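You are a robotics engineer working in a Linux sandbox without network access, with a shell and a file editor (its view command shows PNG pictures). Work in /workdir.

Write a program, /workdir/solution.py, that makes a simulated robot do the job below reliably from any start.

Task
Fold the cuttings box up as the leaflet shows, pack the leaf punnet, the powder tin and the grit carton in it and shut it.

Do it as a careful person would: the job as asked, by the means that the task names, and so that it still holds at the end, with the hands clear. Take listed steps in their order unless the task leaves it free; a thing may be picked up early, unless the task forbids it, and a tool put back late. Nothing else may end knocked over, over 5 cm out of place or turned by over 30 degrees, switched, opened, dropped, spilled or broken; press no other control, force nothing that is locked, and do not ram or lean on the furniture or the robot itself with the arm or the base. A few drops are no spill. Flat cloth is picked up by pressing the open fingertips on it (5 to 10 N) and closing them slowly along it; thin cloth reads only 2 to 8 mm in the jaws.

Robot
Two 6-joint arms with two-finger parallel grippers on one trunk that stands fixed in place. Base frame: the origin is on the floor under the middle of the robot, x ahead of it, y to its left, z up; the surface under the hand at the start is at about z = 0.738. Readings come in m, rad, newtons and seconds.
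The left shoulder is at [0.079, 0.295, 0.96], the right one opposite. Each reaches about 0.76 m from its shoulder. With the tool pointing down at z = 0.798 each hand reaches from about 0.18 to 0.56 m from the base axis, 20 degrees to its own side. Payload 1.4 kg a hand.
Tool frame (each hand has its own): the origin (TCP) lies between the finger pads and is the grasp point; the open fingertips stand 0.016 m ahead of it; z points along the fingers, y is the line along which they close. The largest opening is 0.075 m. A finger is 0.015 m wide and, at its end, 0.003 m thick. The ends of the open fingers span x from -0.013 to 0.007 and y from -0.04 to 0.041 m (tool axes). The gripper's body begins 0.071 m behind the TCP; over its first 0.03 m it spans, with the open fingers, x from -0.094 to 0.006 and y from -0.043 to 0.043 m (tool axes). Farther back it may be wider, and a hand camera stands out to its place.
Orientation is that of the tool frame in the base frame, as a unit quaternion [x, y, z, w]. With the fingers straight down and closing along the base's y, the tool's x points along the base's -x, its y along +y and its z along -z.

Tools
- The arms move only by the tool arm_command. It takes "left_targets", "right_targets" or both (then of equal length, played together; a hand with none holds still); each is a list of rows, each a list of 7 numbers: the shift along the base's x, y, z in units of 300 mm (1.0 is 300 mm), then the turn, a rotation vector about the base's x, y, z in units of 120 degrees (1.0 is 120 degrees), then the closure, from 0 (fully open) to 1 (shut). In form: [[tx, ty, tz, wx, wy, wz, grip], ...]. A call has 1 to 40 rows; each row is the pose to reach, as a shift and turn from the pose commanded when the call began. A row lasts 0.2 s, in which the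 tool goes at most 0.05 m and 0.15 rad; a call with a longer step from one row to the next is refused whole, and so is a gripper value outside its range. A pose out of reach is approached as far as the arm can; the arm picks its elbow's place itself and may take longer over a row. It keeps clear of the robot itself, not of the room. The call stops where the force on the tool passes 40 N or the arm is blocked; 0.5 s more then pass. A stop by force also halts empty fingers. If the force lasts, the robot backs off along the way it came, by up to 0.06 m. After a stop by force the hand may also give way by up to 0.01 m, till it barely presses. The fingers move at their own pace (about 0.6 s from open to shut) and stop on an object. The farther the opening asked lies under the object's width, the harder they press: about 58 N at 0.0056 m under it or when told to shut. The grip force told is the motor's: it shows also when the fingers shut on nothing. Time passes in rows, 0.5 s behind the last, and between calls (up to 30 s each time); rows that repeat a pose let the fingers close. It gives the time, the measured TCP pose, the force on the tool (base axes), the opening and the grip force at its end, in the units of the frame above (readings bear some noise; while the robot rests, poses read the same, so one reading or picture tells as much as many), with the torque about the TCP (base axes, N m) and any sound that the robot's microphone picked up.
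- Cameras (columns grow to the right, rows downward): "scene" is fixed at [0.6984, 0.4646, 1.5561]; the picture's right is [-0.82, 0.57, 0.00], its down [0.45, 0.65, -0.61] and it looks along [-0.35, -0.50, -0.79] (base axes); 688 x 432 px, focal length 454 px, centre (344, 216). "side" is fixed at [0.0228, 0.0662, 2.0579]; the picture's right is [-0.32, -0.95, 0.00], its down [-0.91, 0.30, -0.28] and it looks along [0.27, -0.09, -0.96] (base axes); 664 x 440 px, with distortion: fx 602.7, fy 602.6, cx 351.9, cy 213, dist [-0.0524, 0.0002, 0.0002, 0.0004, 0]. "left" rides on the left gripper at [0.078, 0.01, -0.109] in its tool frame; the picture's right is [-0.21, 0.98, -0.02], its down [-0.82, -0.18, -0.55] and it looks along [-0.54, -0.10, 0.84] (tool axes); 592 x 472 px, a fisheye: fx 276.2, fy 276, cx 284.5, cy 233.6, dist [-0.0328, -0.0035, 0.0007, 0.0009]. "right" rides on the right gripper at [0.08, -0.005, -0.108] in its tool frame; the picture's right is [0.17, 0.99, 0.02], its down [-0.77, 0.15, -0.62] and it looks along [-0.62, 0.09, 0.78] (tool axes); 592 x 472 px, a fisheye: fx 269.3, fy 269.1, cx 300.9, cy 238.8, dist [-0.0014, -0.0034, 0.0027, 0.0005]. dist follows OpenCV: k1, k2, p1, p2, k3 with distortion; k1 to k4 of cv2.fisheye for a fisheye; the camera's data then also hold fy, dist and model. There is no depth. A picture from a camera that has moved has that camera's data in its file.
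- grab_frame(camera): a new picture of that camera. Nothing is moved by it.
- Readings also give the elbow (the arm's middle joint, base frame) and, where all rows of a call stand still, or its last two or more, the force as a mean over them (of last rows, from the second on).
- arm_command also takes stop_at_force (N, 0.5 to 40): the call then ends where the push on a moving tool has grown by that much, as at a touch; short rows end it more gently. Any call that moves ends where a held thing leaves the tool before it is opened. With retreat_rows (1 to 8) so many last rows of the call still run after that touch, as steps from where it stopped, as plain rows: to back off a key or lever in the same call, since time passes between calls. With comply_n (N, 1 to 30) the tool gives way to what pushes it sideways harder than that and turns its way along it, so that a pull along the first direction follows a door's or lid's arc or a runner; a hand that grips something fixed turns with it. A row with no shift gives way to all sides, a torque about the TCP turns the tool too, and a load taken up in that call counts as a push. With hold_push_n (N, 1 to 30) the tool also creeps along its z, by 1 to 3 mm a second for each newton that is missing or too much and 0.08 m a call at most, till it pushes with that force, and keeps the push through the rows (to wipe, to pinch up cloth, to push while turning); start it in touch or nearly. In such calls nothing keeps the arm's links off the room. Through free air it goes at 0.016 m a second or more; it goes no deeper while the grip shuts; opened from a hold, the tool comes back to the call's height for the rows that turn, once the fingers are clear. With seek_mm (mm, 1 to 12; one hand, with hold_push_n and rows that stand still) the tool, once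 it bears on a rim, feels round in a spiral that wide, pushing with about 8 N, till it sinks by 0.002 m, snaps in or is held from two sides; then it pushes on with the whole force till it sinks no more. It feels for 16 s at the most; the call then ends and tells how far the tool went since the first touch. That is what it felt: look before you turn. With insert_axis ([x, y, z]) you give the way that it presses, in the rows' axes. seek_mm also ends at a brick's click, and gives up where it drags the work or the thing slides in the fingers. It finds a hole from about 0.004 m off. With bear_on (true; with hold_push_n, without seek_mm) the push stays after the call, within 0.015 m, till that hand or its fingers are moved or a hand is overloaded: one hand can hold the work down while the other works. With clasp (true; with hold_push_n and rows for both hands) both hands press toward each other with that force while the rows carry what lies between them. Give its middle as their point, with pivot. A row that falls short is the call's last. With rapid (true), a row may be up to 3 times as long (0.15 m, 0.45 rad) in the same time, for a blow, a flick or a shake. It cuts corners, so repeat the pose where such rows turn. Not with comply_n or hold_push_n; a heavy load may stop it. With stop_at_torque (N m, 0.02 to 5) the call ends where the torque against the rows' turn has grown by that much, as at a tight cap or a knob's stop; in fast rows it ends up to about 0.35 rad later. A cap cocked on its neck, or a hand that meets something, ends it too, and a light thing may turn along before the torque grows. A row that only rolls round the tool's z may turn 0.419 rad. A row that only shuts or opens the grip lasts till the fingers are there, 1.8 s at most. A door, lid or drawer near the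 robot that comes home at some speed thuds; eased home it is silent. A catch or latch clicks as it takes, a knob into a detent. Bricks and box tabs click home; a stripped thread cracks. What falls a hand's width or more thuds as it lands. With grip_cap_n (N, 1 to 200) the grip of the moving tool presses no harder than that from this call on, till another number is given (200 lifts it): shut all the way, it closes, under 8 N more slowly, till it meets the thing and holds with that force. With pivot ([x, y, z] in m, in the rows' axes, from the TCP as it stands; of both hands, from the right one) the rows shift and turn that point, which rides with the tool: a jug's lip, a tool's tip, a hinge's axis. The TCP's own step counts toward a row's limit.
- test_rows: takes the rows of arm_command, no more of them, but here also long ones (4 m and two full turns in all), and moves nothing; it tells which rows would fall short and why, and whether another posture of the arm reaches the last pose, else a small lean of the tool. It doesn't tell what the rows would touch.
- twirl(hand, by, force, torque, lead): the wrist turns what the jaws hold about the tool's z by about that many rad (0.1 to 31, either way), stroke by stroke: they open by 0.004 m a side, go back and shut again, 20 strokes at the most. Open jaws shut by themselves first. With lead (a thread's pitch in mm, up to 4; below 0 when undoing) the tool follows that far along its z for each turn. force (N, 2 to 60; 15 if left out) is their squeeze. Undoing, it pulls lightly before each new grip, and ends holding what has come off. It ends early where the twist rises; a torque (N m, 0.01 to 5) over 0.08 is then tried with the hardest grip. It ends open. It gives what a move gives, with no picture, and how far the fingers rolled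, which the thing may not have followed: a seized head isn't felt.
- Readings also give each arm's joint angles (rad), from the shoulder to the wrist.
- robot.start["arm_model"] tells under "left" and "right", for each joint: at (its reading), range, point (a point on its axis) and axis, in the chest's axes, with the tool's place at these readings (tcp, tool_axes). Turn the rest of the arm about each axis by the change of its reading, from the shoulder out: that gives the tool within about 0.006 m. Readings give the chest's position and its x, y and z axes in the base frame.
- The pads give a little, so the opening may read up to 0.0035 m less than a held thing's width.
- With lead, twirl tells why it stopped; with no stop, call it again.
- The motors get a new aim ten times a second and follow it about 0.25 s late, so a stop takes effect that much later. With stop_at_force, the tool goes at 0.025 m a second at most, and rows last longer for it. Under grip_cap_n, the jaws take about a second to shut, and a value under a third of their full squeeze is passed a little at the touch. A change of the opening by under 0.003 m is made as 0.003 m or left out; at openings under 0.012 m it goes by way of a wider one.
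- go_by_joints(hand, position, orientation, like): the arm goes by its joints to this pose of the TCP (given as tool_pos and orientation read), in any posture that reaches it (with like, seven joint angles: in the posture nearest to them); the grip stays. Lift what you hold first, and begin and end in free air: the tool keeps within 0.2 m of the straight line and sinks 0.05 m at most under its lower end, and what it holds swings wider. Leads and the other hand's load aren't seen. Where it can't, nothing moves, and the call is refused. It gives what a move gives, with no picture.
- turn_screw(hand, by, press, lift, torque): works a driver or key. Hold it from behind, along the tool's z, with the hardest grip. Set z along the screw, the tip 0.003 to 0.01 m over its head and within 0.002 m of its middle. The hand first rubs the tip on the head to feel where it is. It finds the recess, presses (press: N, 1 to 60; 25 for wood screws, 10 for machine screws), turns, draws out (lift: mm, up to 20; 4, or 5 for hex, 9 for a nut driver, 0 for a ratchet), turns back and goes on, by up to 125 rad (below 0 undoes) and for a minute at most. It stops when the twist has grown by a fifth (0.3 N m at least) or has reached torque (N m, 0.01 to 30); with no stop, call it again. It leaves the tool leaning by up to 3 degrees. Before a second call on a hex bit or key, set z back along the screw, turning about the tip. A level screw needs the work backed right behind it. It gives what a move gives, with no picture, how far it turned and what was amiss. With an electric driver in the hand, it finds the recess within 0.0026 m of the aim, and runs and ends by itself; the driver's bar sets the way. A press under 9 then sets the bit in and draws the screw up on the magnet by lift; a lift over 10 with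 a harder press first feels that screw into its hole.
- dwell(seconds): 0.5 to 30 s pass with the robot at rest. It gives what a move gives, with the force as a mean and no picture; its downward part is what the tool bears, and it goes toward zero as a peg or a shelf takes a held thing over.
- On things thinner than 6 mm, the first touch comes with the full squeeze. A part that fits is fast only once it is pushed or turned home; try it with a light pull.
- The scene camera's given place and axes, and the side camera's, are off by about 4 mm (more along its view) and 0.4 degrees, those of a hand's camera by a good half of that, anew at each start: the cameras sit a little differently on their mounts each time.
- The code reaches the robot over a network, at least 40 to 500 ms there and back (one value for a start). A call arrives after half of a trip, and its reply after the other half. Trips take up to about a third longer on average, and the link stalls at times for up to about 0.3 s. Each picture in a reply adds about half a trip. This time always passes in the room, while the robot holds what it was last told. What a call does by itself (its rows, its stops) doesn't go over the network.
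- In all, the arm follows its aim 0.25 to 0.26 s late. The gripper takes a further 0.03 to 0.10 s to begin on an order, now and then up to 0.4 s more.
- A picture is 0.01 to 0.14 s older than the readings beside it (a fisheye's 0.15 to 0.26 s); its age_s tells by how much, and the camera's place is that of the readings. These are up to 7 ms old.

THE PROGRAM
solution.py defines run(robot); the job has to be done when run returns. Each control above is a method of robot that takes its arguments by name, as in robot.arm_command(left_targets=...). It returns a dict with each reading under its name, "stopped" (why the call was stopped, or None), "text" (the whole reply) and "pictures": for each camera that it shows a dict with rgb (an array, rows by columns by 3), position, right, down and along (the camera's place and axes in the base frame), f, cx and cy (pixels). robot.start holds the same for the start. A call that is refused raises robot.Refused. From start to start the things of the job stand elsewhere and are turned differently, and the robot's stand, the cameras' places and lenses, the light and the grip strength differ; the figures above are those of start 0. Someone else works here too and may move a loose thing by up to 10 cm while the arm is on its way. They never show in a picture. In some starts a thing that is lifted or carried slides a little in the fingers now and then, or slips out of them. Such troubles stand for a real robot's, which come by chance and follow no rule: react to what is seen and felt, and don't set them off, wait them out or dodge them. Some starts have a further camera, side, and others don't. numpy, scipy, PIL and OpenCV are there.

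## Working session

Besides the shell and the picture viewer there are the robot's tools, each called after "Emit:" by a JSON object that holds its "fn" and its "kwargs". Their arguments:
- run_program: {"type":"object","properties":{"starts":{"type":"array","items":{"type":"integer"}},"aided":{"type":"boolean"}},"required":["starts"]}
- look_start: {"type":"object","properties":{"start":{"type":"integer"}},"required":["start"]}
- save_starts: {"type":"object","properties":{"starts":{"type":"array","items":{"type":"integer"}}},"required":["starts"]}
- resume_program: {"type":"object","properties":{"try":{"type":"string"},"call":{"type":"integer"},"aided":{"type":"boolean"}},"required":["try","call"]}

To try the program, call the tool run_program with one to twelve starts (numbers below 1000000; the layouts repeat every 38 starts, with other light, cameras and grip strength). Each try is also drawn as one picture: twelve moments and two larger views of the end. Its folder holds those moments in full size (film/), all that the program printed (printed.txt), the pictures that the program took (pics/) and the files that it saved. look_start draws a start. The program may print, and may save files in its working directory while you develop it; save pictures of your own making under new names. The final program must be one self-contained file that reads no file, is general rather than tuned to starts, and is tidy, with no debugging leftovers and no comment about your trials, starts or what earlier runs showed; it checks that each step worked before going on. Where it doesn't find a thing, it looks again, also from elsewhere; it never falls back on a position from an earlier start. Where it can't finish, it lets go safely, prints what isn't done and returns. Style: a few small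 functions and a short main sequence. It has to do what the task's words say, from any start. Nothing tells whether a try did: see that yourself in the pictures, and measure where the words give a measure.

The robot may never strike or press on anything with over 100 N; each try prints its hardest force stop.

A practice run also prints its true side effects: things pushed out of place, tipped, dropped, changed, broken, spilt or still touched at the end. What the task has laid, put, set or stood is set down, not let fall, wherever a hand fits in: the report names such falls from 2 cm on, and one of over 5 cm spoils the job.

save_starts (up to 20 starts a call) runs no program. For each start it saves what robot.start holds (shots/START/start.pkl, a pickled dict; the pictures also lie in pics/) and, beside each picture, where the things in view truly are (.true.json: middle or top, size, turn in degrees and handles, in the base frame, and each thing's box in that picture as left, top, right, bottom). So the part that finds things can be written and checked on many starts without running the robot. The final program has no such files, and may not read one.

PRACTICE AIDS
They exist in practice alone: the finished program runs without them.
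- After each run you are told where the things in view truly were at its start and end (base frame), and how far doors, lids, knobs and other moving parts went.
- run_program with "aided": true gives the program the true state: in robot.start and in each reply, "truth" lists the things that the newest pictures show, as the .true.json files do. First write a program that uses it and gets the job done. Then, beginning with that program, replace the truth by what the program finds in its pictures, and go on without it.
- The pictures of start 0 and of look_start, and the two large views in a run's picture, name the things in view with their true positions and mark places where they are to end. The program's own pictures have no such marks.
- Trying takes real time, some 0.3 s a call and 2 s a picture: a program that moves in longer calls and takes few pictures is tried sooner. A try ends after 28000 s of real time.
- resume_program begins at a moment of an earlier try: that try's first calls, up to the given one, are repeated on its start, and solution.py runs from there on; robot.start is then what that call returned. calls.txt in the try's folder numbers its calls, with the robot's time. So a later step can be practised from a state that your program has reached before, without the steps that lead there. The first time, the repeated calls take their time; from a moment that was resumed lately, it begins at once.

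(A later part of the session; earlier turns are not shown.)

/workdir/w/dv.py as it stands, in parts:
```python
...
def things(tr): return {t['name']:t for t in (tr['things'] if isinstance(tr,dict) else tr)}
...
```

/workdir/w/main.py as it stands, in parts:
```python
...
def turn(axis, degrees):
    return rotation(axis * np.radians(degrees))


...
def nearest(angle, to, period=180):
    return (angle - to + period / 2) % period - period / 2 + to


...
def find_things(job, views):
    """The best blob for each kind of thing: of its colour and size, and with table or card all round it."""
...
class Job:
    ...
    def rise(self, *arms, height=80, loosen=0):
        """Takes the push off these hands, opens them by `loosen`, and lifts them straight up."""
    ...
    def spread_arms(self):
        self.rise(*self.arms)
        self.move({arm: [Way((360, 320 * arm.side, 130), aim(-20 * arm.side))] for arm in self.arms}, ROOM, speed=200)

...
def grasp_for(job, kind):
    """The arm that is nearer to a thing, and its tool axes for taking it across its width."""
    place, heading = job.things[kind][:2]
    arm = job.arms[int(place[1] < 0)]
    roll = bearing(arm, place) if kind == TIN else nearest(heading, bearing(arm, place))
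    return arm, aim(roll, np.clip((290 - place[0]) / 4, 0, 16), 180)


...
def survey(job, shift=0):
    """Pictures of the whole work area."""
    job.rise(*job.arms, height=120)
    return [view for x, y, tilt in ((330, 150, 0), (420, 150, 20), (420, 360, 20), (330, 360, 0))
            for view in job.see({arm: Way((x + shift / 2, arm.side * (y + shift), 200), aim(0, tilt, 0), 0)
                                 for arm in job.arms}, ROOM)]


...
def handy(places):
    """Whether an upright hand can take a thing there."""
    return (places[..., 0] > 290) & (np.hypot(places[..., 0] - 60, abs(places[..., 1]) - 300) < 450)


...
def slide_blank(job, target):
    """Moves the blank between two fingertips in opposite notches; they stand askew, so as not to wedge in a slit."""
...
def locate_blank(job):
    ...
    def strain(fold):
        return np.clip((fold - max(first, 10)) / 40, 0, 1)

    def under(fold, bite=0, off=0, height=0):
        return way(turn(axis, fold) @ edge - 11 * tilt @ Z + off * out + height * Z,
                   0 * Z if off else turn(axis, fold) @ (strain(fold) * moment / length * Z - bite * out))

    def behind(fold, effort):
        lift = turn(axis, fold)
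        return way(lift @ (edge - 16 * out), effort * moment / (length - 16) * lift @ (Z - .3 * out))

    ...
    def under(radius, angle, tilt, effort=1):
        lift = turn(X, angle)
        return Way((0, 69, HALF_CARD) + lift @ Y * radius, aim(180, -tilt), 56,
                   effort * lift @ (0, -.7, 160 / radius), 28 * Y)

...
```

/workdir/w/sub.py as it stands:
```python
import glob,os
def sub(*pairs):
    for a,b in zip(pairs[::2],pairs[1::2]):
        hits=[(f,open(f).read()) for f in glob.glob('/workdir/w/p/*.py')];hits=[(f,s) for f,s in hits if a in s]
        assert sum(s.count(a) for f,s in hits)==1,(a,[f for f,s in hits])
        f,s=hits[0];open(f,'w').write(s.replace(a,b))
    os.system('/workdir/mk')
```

```bash
cd /workdir; ./sm 087
```

```text
start500 layin@0:sppdL sides@84:L ears@115:LL front@151:L wings@189:L packi@229:ppppppL back@286:L END The box is folded, packed and shut.
start501 layin@0:ppdL sides@84:L ears@115:LL front@151:L wings@189:L packi@229:pppppp[272 put_in:1117  stopped in row 7 (left hand): the held thing left the tool; the commanded pose is now the]sppL back@316:L END The box is folded, packed and shut.
start502 layin@0:sdL sides@72:L ears@103:LL front@139:L wings@177:L packi@217:ppppppL back@274:L END The box is folded, packed and shut.
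start503 layin@0:sppppdL sides@97:nLnL ears@141:LL front@177:L wings@216:L packi@256:ppppppL back@313:L END The box is folded, packed and shut.
start504 layin@0:sppppppddL sides@119:L ears@150:LL front@186:L wings@225:L packi@265:ppppppL back@322:L END The box is folded, packed and shut.
start505 layin@0:sppppppddL sides@119:L ears@150:LL front@186:L wings@224:L packi@264:ppppppL back@321:L END The box is folded, packed and shut.
start506 layin@0:sppppppdL sides@108:L ears@139:LL front@175:L wings@213:L packi@254:ppppppL back@311:L END The box is folded, packed and shut.
start507 layin@0:sdL sides@72:L ears@103:LL front@139:L wings@176:L packi@216:ppppppL back@273:L END The box is folded, packed and shut.
start508 layin@0:sppppdL sides@96:L ears@127:LL front@163:L wings@201:L packi@241:ppppppL back@303:L END The box is folded, packed and shut.
start509 layin@0:sppppdL sides@96:L ears@127:LL front@163:L wings@201:L packi@241:ppppppL back@298:L END The box is folded, packed and shut.
start510 layin@0:sppppddL sides@106:LLnLL ears@171:LL front@207:L wings@244:L packi@284:ppppppL back@341:L END The box is folded, packed and shut.
start511 layin@0:spppppppp[77 pick:686  right hand out of reach, approached as far as the arm can: row 1 (row 1: joint 4 at its e] END Stopped: a pose was out of reach. Not done: laying out t
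```

```bash
cd /workdir; cat w/p/5z_carry.py w/p/6_ready.py; grep -v "see_box\|survey" runs/087_start511/log.txt | tail -22 | cut -c1-330
```

```text
# ---------------------------------------------------------------- carrying things

def bearing(arm, place):
    return np.degrees(np.arctan2(*(place - arm.points[0])[1::-1]))


def stretch(arm, place):
    return norm((place - arm.points[0])[..., :2], axis=-1)


def grasp_for(job, kind):
    """The arm that is nearer to a thing, and its tool axes for taking it across its width."""
    place, heading = job.things[kind][:2]
    arm = job.arms[int(place[1] < 0)]
    roll = bearing(arm, place) if kind == TIN else nearest(heading, bearing(arm, place))
    return arm, aim(roll, np.clip((290 - place[0]) / 4, 0, 16), 180)


def pick(job, kind):
    """Looks at a thing from above and grips it; returns the arm."""
    for attempt in range(8):
        before = job.things[kind]
        arm, axes = grasp_for(job, kind)
        job.spread_arms()
        job.go(arm, Way(before.place + 100 * Z, axes, 75), frame=ROOM, speed=180, grip_cap_n=200)
        thing = find_things(job, job.see({arm: Way(before.place + 70 * Z, axes)}, ROOM)).get(kind)
        job.things[kind] = thing or find_things(job, survey(job, 25 * (attempt % 3))).get(kind, before)
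        if thing is None or norm(thing.place - before.place) > 20 or grasp_for(job, kind)[0] is not arm:
            continue
        axes = axes @ turn(Z, 0 if kind == TIN else nearest(before.heading - thing.heading, 0))
        job.go(arm, Way(thing.place + 45 * Z, axes, min(75, thing.width + 22)), Way(thing.place + 7 * Z, axes),
               frame=ROOM, speed=50)
        job.go(arm, Way(thing.place + 7 * Z, axes, 0, seconds=2.5), frame=ROOM, grip_cap_n=8)
        if abs(arm.width - thing.width) < 12 and arm.tip()[2, 3] < 14:
            return arm
        job.rise(arm, loosen=20)
    raise Failed(f'the {NAMES[kind]} could not be picked up')


def set_down(job, arm, place, axes, frame=None):
    """Lowers what a hand holds and lets go of it; tells whether it came down all the way."""
    job.go(arm, Way(place + 22 * Z, axes), frame=frame)
    job.go(arm, Way(place, axes), Way(place, axes, None, -.7 * Z, seconds=.6), frame=frame, speed=25)
    if arm.tip()[2, 3] > place[2] + 9:
        return False
    job.go(arm, Way(place, axes, arm.width + 7, seconds=1.2), Way(place + 50 * Z, axes), frame=frame, speed=60)
    return True


def set_aside(job, kind, spot):
    """Moves a thing low over the table to a free spot."""
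    for _ in range(8):
        arm = pick(job, kind)
        held, width = arm.tip(), arm.width
        place, swivel = held[:3, 3], bearing(arm, spot) - bearing(arm, held[:3, 3])
        end, axes = spot + place[2] * Z, turn(Z, swivel) @ held[:3, :3]
        job.go(arm, Way(place + 38 * Z, held[:3, :3]), Way(end + 38 * Z, axes), frame=ROOM, speed=100)
        if arm.width > width - 8:
            set_down(job, arm, end, axes, ROOM)
            job.rise(arm, loosen=10)
            job.things[kind] = job.things[kind]._replace(place=spot, heading=job.things[kind].heading + swivel)
            return
    raise Failed(f'the {NAMES[kind]} could not be set aside')


# ---------------------------------------------------------------- getting ready

# A notch in the blank's outline at its front and one across from it at its back, each with the way out of it.
NOTCHES = np.array([[(84, -129, 0), (.7, -.7, 0)], [(-98, 130, 0), (-.9, .43, 0)]])


def between(box, target, part):
    return flat_box(*(box[name] + part * (target[name] - box[name]) for name in PLACE))


def survey(job, shift=0):
    """Pictures of the whole work area."""
    job.rise(*job.arms, height=120)
    return [view for x, y, tilt in ((330, 150, 0), (420, 150, 20), (420, 360, 20), (330, 360, 0))
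            for view in job.see({arm: Way((x + shift / 2, arm.side * (y + shift), 200), aim(0, tilt, 0), 0)
                                 for arm in job.arms}, ROOM)]


def learn_arms(job, blank, views):
    """Finds the arms' errors and the blank's place from views of it; tells whether both hands saw enough of it."""
    sights = [s for s in (sight(view, blank) for view in views) if s]
    if any(sum(s.view.arm is arm for s in sights) < 2 for arm in job.arms):
        return False
    job.series.append((blank, sights))
    job.box = calibrate(job.arms, job.series)
    for view in views:
        view.camera = view.expected()
    return True


def look_round(job):
    """Finds the blank and the three things; returns a map of the table."""
    for shift in (0, 50, -30):
        views = survey(job, shift)
        if learn_arms(job, find_blank(views), views):
            job.things.update(find_things(job, views))
            if len(job.things) == len(NAMES):
                return top_view(views, 0)
    raise Failed('the blank or one of the things was not found')


def work_place(job, ground):
    """Where the blank is best folded: across the robot's front, on the table and short of what stands behind."""
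    band = np.isin(ground, (TABLE, CARD, CARTON, TIN)) & (table_top(ground) > 0)
    band |= norm(GRID - job.things[PUNNET].place, axis=-1) < 65
    band = cv2.morphologyEx(np.uint8(band), cv2.MORPH_CLOSE, disc(16))[:, abs(GRID[0, :, 1]) < 180].all(1)
    taken = GRID[~band, 0, 0]
    near, far = taken[taken < 400].max(initial=100), taken[taken > 480].min(initial=800)
    yaw = nearest(0, job.box['yaw'])
    return flat_box(np.clip(np.clip(378, near + 95, far - 155), 365, 412), -45 * np.cos(np.radians(yaw)), yaw)


def handy(places):
    """Whether an upright hand can take a thing there."""
    return (places[..., 0] > 290) & (np.hypot(places[..., 0] - 60, abs(places[..., 1]) - 300) < 450)


def make_room(job, ground, target):
    """Sets aside the things that lie in the blank's way or are awkward to reach."""
    swept = np.zeros(ground.shape, np.uint8)
    edges = np.concatenate([box_edges(between(job.box, target, part))[0] for part in (0, .5, 1)])
    cv2.fillConvexPoly(swept, cv2.convexHull(cells(edges)[:, ::-1].copy()), 1)
    room = clearance(swept == 0)
    for kind in sorted(NAMES, key=lambda k: -abs(job.things[k].place[1])):
        place = job.things[kind].place
        if room[tuple(cells(place))] > job.things[kind].length / 2 + 35 and handy(place):
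            continue
        side = np.sign(place[1])
        others = [norm(GRID - thing.place, axis=-1) - 45 for k, thing in job.things.items() if k != kind]
        ground[(norm(GRID - place, axis=-1) < 60) & (table_top(ground) > 0)] = TABLE
        table = cv2.morphologyEx(np.uint8(ground == TABLE), cv2.MORPH_CLOSE, disc(16))
        merit = np.min([clearance(table), room - 40, *others], axis=0).clip(max=60)
        merit -= norm(GRID - (380, 360 * side, 0), axis=-1) / 10 + 1000 * ~(handy(GRID + 15 * X) & handy(GRID - 15 * X))
        spot = GRID.reshape(-1, 3)[merit.argmax()]
        set_aside(job, kind, spot)


def slide_blank(job, target):
    """Moves the blank between two fingertips in opposite notches; they stand askew, so as not to wedge in a slit."""
    def spot(arm, s, part, out=0):
        notch, mouth = NOTCHES[int(arm is job.rear)] * (s, 1, 1)
        return apply(box_frame(between(job.box, target, part)), notch + out * mouth)

    def awkward(s):
        places = {arm: spot(arm, s, 0) for arm in job.arms}
        return max(200 - sum(arm.side * place[1] for arm, place in places.items()),
                   *(max(stretch(arm, place) - 510, 290 - place[0]) for arm, place in places.items()))

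    def way(arm, part, out, height=0, force=0, pull=0):
        place = spot(arm, diagonal, part, out)
        roll = (1 - part) * (job.box['yaw'] - target['yaw']) - 45 * arm.side
        axes = aim(roll, np.clip(stretch(arm, place) / 5 - 80, 0, 35), bearing(arm, place))
        push = pull * unit(spot(arm, diagonal, part + .1, out) - place) - force * Z
        return Way(place + height * Z, axes, 0, push, seconds=.4)

    diagonal = min((1, -1), key=awkward)
    job.move({arm: [way(arm, 0, 15, 60), way(arm, 0, 15, 12)] for arm in job.arms}, ROOM)
    job.move({arm: [way(arm, 0, 15), way(arm, 0, 15, 0, 1.5), way(arm, 0, -6, 0, 1.5),
                    *(way(arm, part, -6, 0, 1.5, 1) for part in np.linspace(0, 1, 7))] for arm in job.arms},
             ROOM, speed=30)
    for _ in range(3):  # The soft arms lag: lead them on by what is missing, with only a light squeeze between them.
        tips = np.array([arm.tip()[:3, 3] * (1, 1, 0) for arm in job.arms])
        goals = np.array([arm.goal[:3, 3] + (spot(arm, diagonal, 1) - tip).clip(-8, 8)
                          for arm, tip in zip(job.arms, tips)])
        leads, line = goals - tips, unit(tips[1] - tips[0])
        excess = ((leads[0] - leads[1]) @ line / 2 - 6) * line
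        job.move({arm: [way(arm, 1, 0, 0, 1.5, 1)._replace(place=goal - arm.side * excess)]
                  for arm, goal in zip(job.arms, goals)}, ROOM, speed=30)
    job.move({arm: [way(arm, 1, 6, 0, 1.5), way(arm, 1, 14), way(arm, 1, 14, 15)] for arm in job.arms}, ROOM, speed=30)


def locate_blank(job):
    views = job.see({arm: Way((400, 140 * arm.side, 170), aim(0, 8, 0), 0) for arm in job.arms}, ROOM)
    blank, fitted = fit_box(find_blank(views), views, {'x': 10, 'y': 10, 'yaw': 4})
    if fitted > 250:
        job.box = blank
    else:
        look_round(job)


def lay_out_blank(job):
    """Brings the blank to where both hands can work on it, and there learns the arms' errors closely."""
    ground = look_round(job)
    target = work_place(job, ground)
    make_room(job, ground, target)
    for _ in range(9):
        locate_blank(job)
        job.box['yaw'] = nearest(job.box['yaw'], target['yaw'], 360)
        if all(abs(job.box[name] - target[name]) < most for name, most in zip(PLACE, (7, 12, 3))):
            break
        with suppress(Stopped):
            slide_blank(job, target)
        job.rise(*job.arms)
    else:
        raise Failed('the blank could not be slid into reach')
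    for _ in range(2):
        views = job.see_box()
        for arm, s, y0 in ((job.fore, 1, 0), (job.rear, -1, 130)):
            job.park(*job.arms)
            for x, y, z, roll, tilt in ((0, -110, 70, 0, 0), (-30, -110, 70, 0, 45), (-80, -90, 80, 50, 0),
                                        (-30, 40, 80, 0, 20), (-70, -30, 70, -45, 0), (-70, -60, 80, -90, 30),
                                        (70, -60, 80, -90, 30), (60, -20, 70, -90, 0)):
                views += job.see({arm: Way((x, y0 + s * y, z), aim(180 + s * roll, s * tilt))})
        if learn_arms(job, job.box, views):
            return job.look({})
    raise Failed('the blank cannot be made out')


59 110s pick:688 Fl at[-174 -66 70] off[-1 3 -2] w74.8 | 
THINGS 60 punnet [ 406. -473.] 80x67 err[ 2. 11.] -5deg; er tin [489.  -3.] 48x46 err[-2.  1.] 28deg;
61 111s pick:686 Fl at[-174 -66 80] off[-1 3 4] w74.8 Kr at[37 219 130] off[1 1 0] w74.8 | 
62 114s pick:686 Fl at[-134 -397 130] off[0 -2 5] w74.8 Kr at[37 219 130] off[1 1 0] w74.8 | 
63 116s pick:687 Kr at[-172 -51 100] off[-8 -1 4] w74.8 | 
64 118s pick:688 Kr at[-172 -51 70] off[-4 -4 4] w74.8 | 
THINGS 65 er tin [490.   9.] 50x48 err[-1. 13.] -81deg;
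66 119s pick:686 Fl at[-134 -397 130] off[0 -2 4] w74.8 Kr at[-172 -51 80] off[-1 -4 1] w74.8 | 
67 122s pick:686 Fl at[-134 -397 130] off[0 -2 4] w74.8 Kr at[37 219 130] off[0 3 1] w74.8 | 
68 124s pick:687 Fl at[-176 -63 100] off[-2 2 4] w74.8 | 
69 126s pick:688 Fl at[-176 -63 70] off[-3 3 0] w74.8 | 
THINGS 70 punnet [ 406. -473.] 78x67 err[ 2. 11.] -2deg; er tin [489.  -4.] 48x46 err[-2.  0.] -81deg;
71 127s pick:686 Fl at[-176 -63 80] off[-1 2 1] w74.8 Kr at[37 219 130] off[2 1 0] w74.8 | 
72 130s pick:686 Fl at[-134 -397 130] off[-3 0 0] w74.8 Kr at[37 219 130] off[2 1 0] w74.8 | 
73 132s pick:687 Kr at[-172 -51 100] off[1 -5 0] w74.8 | 
74 134s pick:688 Kr at[-172 -51 70] off[-2 -4 1] w74.8 | 
THINGS 75 er tin [487.   7.] 48x48 err[-4. 11.] 9deg;
76 135s pick:686 Fl at[-134 -397 130] off[-1 0 -1] w74.8 Kr at[-172 -51 80] off[-5 -4 7] w74.8 | 
77 136s pick:686 Fl at[-134 -397 130] off[-1 0 -1] w74.8 Kr at[37 219 130] off[-189 -238 -41] w74.8 |  !! right hand out of reach, approached as far as the arm can: row 1 (row 1: joint 4 at its end (1 is at the shoulder); short by 0.003 m and 0.017 rad)
END Stopped: a pose was out of reach. Not done: laying out the blank, sides up, ears in, front wall up and locked, wings and flap up, packing, back wall up and lid shut.
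78 138s run:1266 Fl at[-134 -397 150] off[-1 -2 3] w74.8 Kr at[-152 -19 150] off[4 -2 -1] w74.8 | 
79 139s settle:0 right [-0.8  1.9  2.9] | None
```

```bash
cd /workdir && ./lq 087_start510 106 171 | grep -v "hold_down\| act " | sed -E 's/ ear..=[-0-9()]*//g' | cut -c1-100
```

```text
LOOK 106 err: 
STEP 106 sides up
107 nip F[109 -40 11] off[2 -1 -1] w62.6
108 nip F[105 -40 2] off[1 0 -2] w52.1
109 nip F[104 -40 10] off[-1 0 -2] w51 | side+=18
110 nip F[103 -40 13] off[-2 1 -3] w50 | side+=26
111 nip F[109 -40 73] w62 | side+=9
112 nip F[-109 -40 11] w62.8
113 nip F[-105 -40 2] off[4 1 -4] w50 | x=381 y=-43
114 nip F[-104 -40 10] off[6 -1 -5] w49 | x=380 side-=18
115 nip F[-103 -40 13] off[7 -1 -6] w49 | yaw=1 side-=25
116 nip F[-109 -40 73] off[2 -2 0] w62 | x=379 side-=9
120 swing F[-118 -35 18] off[2 0 -2] w47.6
121 swing F[-63 -35 46] off[-5 -1 2] w47 | yaw=0 side-=76
122 swing F[-28 -35 25] off[1 -3 -2] w47 | side-=146
123 swing F[-28 -35 25] off[1 -3 -2] w47 | x=379
124 swing F[-80 -35 71] w47 |
125 swing F[-80 -35 80] w47.6
126 swing F[118 -35 20] off[1 -1 -2] w47.6
127 swing F[66 -35 47] off[13 0 -2] w47 | x=380 y=-44 yaw=1 side+=63
128 swing F[28 -35 26] off[28 -18 -23] w47 |
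129 swing F[28 -35 26] off[28 -18 -23] w47.9
130 swing F[80 -35 72] w47 | y=-43 side+=68
131 swing F[80 -35 80] off[0 1 2] w47.6
LOOK 137 err: side+=-12(68)
138 nip F[109 -40 11] w63.4
139 nip F[105 -40 2] off[-8 0 -2] w30 | x=377 yaw=0
140 until K[0 310 130] off[-2 1 -1] w10 F[105 -40 130] off[-2 -1 1] w40 | x=370
LOOK 146 err: side+=-10(68)
147 nip F[109 -40 11] w63.4
148 nip F[105 -40 2] off[1 -1 -3] w57 | x=369
149 nip F[105 -40 4] off[-22 0 -3] w9 | x=370 side+=79
150 until K[0 310 130] w10 F[105 -40 130] w19 | x=357 y=-46 side+=68
LOOK 156 err:
160 swing F[90 -35 54] off[2 1 -1] w47.6
161 swing F[66 -35 47] off[-2 -1 -1] w47 | side+=82
162 swing F[28 -35 26] off[-6 -3 -4] w47 | x=358 side+=158
163 swing F[28 -35 26] off[-6 -3 -4] w47.6
164 swing F[80 -35 72] w47 | side+=94
165 swing F[80 -35 80] off[-1 0 2] w47.6
LOOK 171 err: 
STEP 171 ears in
```

```bash
cd /workdir/w && python - <<'E'
from sub import sub
sub('''    job.go(arm, *(behind(fold, 1.1 * strain(fold)) for fold in range(100, angle - 10, 20)),
''','''    lag = gap(arm.goal, arm.tip())[:3] @ job.frame[:3, :3] @ out
    job.go(arm, under(upright)._replace(place=under(upright).place - .8 * lag * out),
           *(behind(fold, 1.1 * strain(fold)) for fold in range(100, angle - 10, 20)),
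''','''        return way(lift @ (edge - 16 * out), effort * moment / (length - 16) * lift @ (Z - .3 * out))''',
'''        inset, inward = (12, 0) if fold < 110 else (16, .25)
        return way(lift @ (edge - inset * out), effort * moment / (length - inset) * lift @ (Z - inward * out))''',
'''def pick(job, kind):
    """Looks at a thing from above and grips it; returns the arm."""
    for attempt in range(8):
        before = job.things[kind]
        arm, axes = grasp_for(job, kind)
        job.spread_arms()
        job.go(arm, Way(before.place + 100 * Z, axes, 75), frame=ROOM, speed=180, grip_cap_n=200)
        thing = find_things(job, job.see({arm: Way(before.place + 70 * Z, axes)}, ROOM)).get(kind)
        job.things[kind] = thing or find_things(job, survey(job, 25 * (attempt % 3))).get(kind, before)
        if thing is None or norm(thing.place - before.place) > 20 or grasp_for(job, kind)[0] is not arm:
            continue
        axes = axes @ turn(Z, 0 if kind == TIN else nearest(before.heading - thing.heading, 0))
        job.go(arm, Way(thing.place + 45 * Z, axes, min(75, thing.width + 22)), Way(thing.place + 7 * Z, axes),
               frame=ROOM, speed=50)
        job.go(arm, Way(thing.place + 7 * Z, axes, 0, seconds=2.5), frame=ROOM, grip_cap_n=8)
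        if abs(arm.width - thing.width) < 12 and arm.tip()[2, 3] < 14:
            return arm
        job.rise(arm, loosen=20)
    raise''','''def try_pick(job, kind, shift):
    """Looks at a thing from above and grips it; returns the arm, or None if it lay elsewhere or was missed."""
    before = job.things[kind]
    arm, axes = grasp_for(job, kind)
    job.spread_arms()
    job.go(arm, Way(before.place + 100 * Z, axes, 75), frame=ROOM, speed=180, grip_cap_n=200)
    thing = find_things(job, job.see({arm: Way(before.place + 70 * Z, axes)}, ROOM)).get(kind)
    job.things[kind] = thing or find_things(job, survey(job, shift)).get(kind, before)
    if thing is None or norm(thing.place - before.place) > 20:
        return None
    axes = axes @ turn(Z, 0 if kind == TIN else nearest(before.heading - thing.heading, 0))
    job.go(arm, Way(thing.place + 45 * Z, axes, min(75, thing.width + 22)), Way(thing.place + 7 * Z, axes),
           frame=ROOM, speed=50)
    job.go(arm, Way(thing.place + 7 * Z, axes, 0, seconds=2.5), frame=ROOM, grip_cap_n=8)
    if abs(arm.width - thing.width) < 12 and arm.tip()[2, 3] < 14:
        return arm
    job.rise(arm, loosen=20)
    return None


def pick(job, kind):
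    for attempt in range(8):
        with suppress(Stopped):
            if arm := try_pick(job, kind, 25 * (attempt % 3)):
                return arm
    raise''',
'''def set_aside(job, kind, spot):
    """Moves a thing low over the table to a free spot."""''','''def set_aside(job, kind, spots):
    """Moves a thing low over the table to the free spot of the arm that takes it."""''',
'''        held, width = arm.tip(), arm.width
        place, swivel''','''        held, width, spot = arm.tip(), arm.width, spots[arm]
        place, swivel''',
'''        job.go(arm, Way(place + 38 * Z, held[:3, :3]), Way(end + 38 * Z, axes), frame=ROOM, speed=100)
''','''        with suppress(Stopped):
            job.go(arm, Way(place + 38 * Z, held[:3, :3]), Way(end + 38 * Z, axes), frame=ROOM, speed=100)
''','''        side = np.sign(place[1])
''','','''        merit -= norm(GRID - (380, 360 * side, 0), axis=-1) / 10 + 1000 * ~(handy(GRID + 15 * X) & handy(GRID - 15 * X))
        spot = GRID.reshape(-1, 3)[merit.argmax()]
        set_aside(job, kind, spot)
''','''        merit -= 1000 * ~(handy(GRID + 15 * X) & handy(GRID - 15 * X))
        best = {arm: np.argmax(merit - norm(GRID - (380, 360 * arm.side, 0), axis=-1) / 10) for arm in job.arms}
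        set_aside(job, kind, {arm: GRID.reshape(-1, 3)[cell] for arm, cell in best.items()})
''','''    for _ in range(9):
        locate_blank(job)
        job.box['yaw'] = nearest(job.box['yaw'], target['yaw'], 360)
        if all(abs(job.box[name] - target[name]) < most for name, most in zip(PLACE, (7, 12, 3))):
            break
        with suppress(Stopped):
            slide_blank(job, target)
        job.rise(*job.arms)
''','''    for _ in range(9):
        with suppress(Stopped):
            locate_blank(job)
            job.box['yaw'] = nearest(job.box['yaw'], target['yaw'], 360)
            if all(abs(job.box[name] - target[name]) < most for name, most in zip(PLACE, (7, 12, 3))):
                break
            slide_blank(job, target)
''','''def locate_blank(job):
''','''def locate_blank(job):
    job.rise(*job.arms)
''')
E
cd ..
awk '$1>=270 && $1<=316 || $1=="THINGS" && $2>=270 && $2<=316' runs/087_start501/log.txt | grep -v "survey\|pack_one\|look\|see_box" | grep "tin\|put_in\|set_down" | sed -E 's/punnet[^;]*;//; s/carton[^;]*;//; s/ Kr at.*\|/ |/' | cut -c1-150 | tail -14; cat w/t16.py | head -30
```

```text
271 830s put_in:1115 Fl at[31 -397 45] off[-1 -2 1] w43.4 |  der tin=[355 442  52]
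272 832s put_in:1117 Fl at[31 -25 78] off[-19 -224 -11] w24.5 |  der tin=[368 346  22] !! stopped in row 7 (left hand): the held thing left the tool; 
273 838s put_in:1117 Fl at[31 -25 78] off[-1 1 0] w0.0 | 
THINGS 293   er tin [372. 344.] 42x30 err[ 4. -2.] -9deg;
THINGS 298 er tin [375. 346.] 42x36 err[ 7. -0.] -9deg;
300 888s pick:695 Fl at[8 -306 7] off[3 -1 -1] w43.2 |  der tin=[368 348  22]
301 889s put_in:1115 Fl at[11 -307 45] off[-1 -2 0] w43.2 |  der tin=[369 349  60]
302 894s put_in:1117 Fl at[31 -25 78] off[-1 1 -1] w43.2 |  der tin=[351  67  92]
303 895s set_down:704 Fl at[31 -25 31] off[2 -1 -1] w43.2 |  der tin=[349  69  46]
304 898s set_down:705 Fl at[31 -25 9] off[2 0 0] w43.2 |  der tin=[349  69  24]
305 902s set_down:708 Fl at[31 -25 59] off[-1 2 0] w50.2 | 
THINGS 310   er tin [347.  65.] 44x24 err[-2. -3.] -3deg;
import sys,glob,re,pickle,os
from dv import *
# replays all looks of runs with the present make_out
E={('ear',s,e):-20 for s in(-1,1) for e in(-1,1)}
for d in sorted(sum((glob.glob(f'/workdir/runs/{r}*') for r in sys.argv[1:]),[])):
    box=None;out=[];arm='F'
    for l in open(d+'/log.txt'):
        if l.startswith('STEP'): step=l.split()[2]
        if ' fold_ear:' in l: arm=l.split()[3][0]
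        if not l.startswith('LOOK'): continue
        n=int(l.split()[1]);m=max(k for k in range(n) if os.path.exists(f'{d}/v/{k}.pkl'))
        V,b0,_,T=views(f'{d[14:]}/v/{m}');box=box or {**b0,**dict.fromkeys(PANELS,0)}
        e=-1 if arm=='F' else 1
        hoped={'laying':{},'packing':{},'sides':{('side',-1):89,('side',1):89,**E},'ears':{('ear',-1,e):84,('ear',1,e):84},'front':{'front':90,'top':87,'inner':93},'wings':{('wing',-1):93,('wing',1):93,'flap':77},'back':{'lid':92,'back':88,'flap':88}}[step]
        s=make_out({**box,**hoped},V,[*hoped]);t=true_box(T)
        if not s: out.append('NONE');continue
        box.update(s);t['yaw']=nearest(t['yaw'],s['yaw'],360)
        out.append(show({k:s[k] for k in PLACE},t,1.4)+' '+show({k:s[k] for k in hoped},t,4)+(f" sum{s['lid']+s['back']:.1f}" if 'lid' in s else ''))
        if step=='front' and s['front']>62: box.update(hoped)
    print(d[14:].replace('start',''),'|'.join(o.strip() for o in out),flush=True)
```

```bash
cd /workdir; wc -l w/main.py; awk 'length>120' w/main.py; cat sol sm lq
```

```text
1278 w/main.py
#!/bin/bash
printf "import sys;sys.path.insert(0,'/workdir/w')\nimport dev\ndef run(robot): dev.run(robot,$1)\n" > /workdir/solution.py
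#!/bin/bash
# ./sm RUN : one summary per start
for d in /workdir/runs/$1_*; do python3 - $d <<'P'
import sys,re
d=sys.argv[1];out=[];L=open(d+'/log.txt').read().split('\n');n=0
for l in L:
    if l[:1].isdigit(): n=l.split()[0]
    if l.startswith('STEP'): out.append(f'{l.split()[2][:5]}@{l.split()[1]}:')
    elif l.startswith('LOOK'): out[-1]+='L'
    elif re.search(r's slide_blank:\d+ .* 15\] ',l): out[-1]+='d'
    elif re.search(r's survey:',l) and ' 200]' not in l: out[-1]+='s'
    elif re.search(r's pick:\d+ .* 7\] ',l): out[-1]+='p'
    elif re.search(r's set_right:.* 20\] ',l): out[-1]+='r'
    elif re.search(r's nip:.* w[0-9]\.',l): out[-1]+='n'
    if '!!' in l and 'heard: click' not in l: out[-1]+=f'[{n} {l.split()[2]} {l.split("!!")[1][:90]}]'
    if l.startswith('END'): out.append(l[:60])
print(d.split('_')[-1],*out)
P
done
#!/bin/bash
# ./lq RUN from to : log without things, looks' moves and small ear/side changes
W=400 /workdir/lg $1 $2 $3 | grep -v "look:\|see_box:" | sed -E 's/ +(punnet|der tin|carton)=\[[^]]*\]//g; s/ (ear..|side.)=(8[3-9]|9[0-2])(\([0-9]+\))?//g; s/([a-z_]+):[0-9]+ /\1 /; s/ [0-9]+cpu//; s/\.[0-9] / /g' | cut -c1-${W:-140}
```

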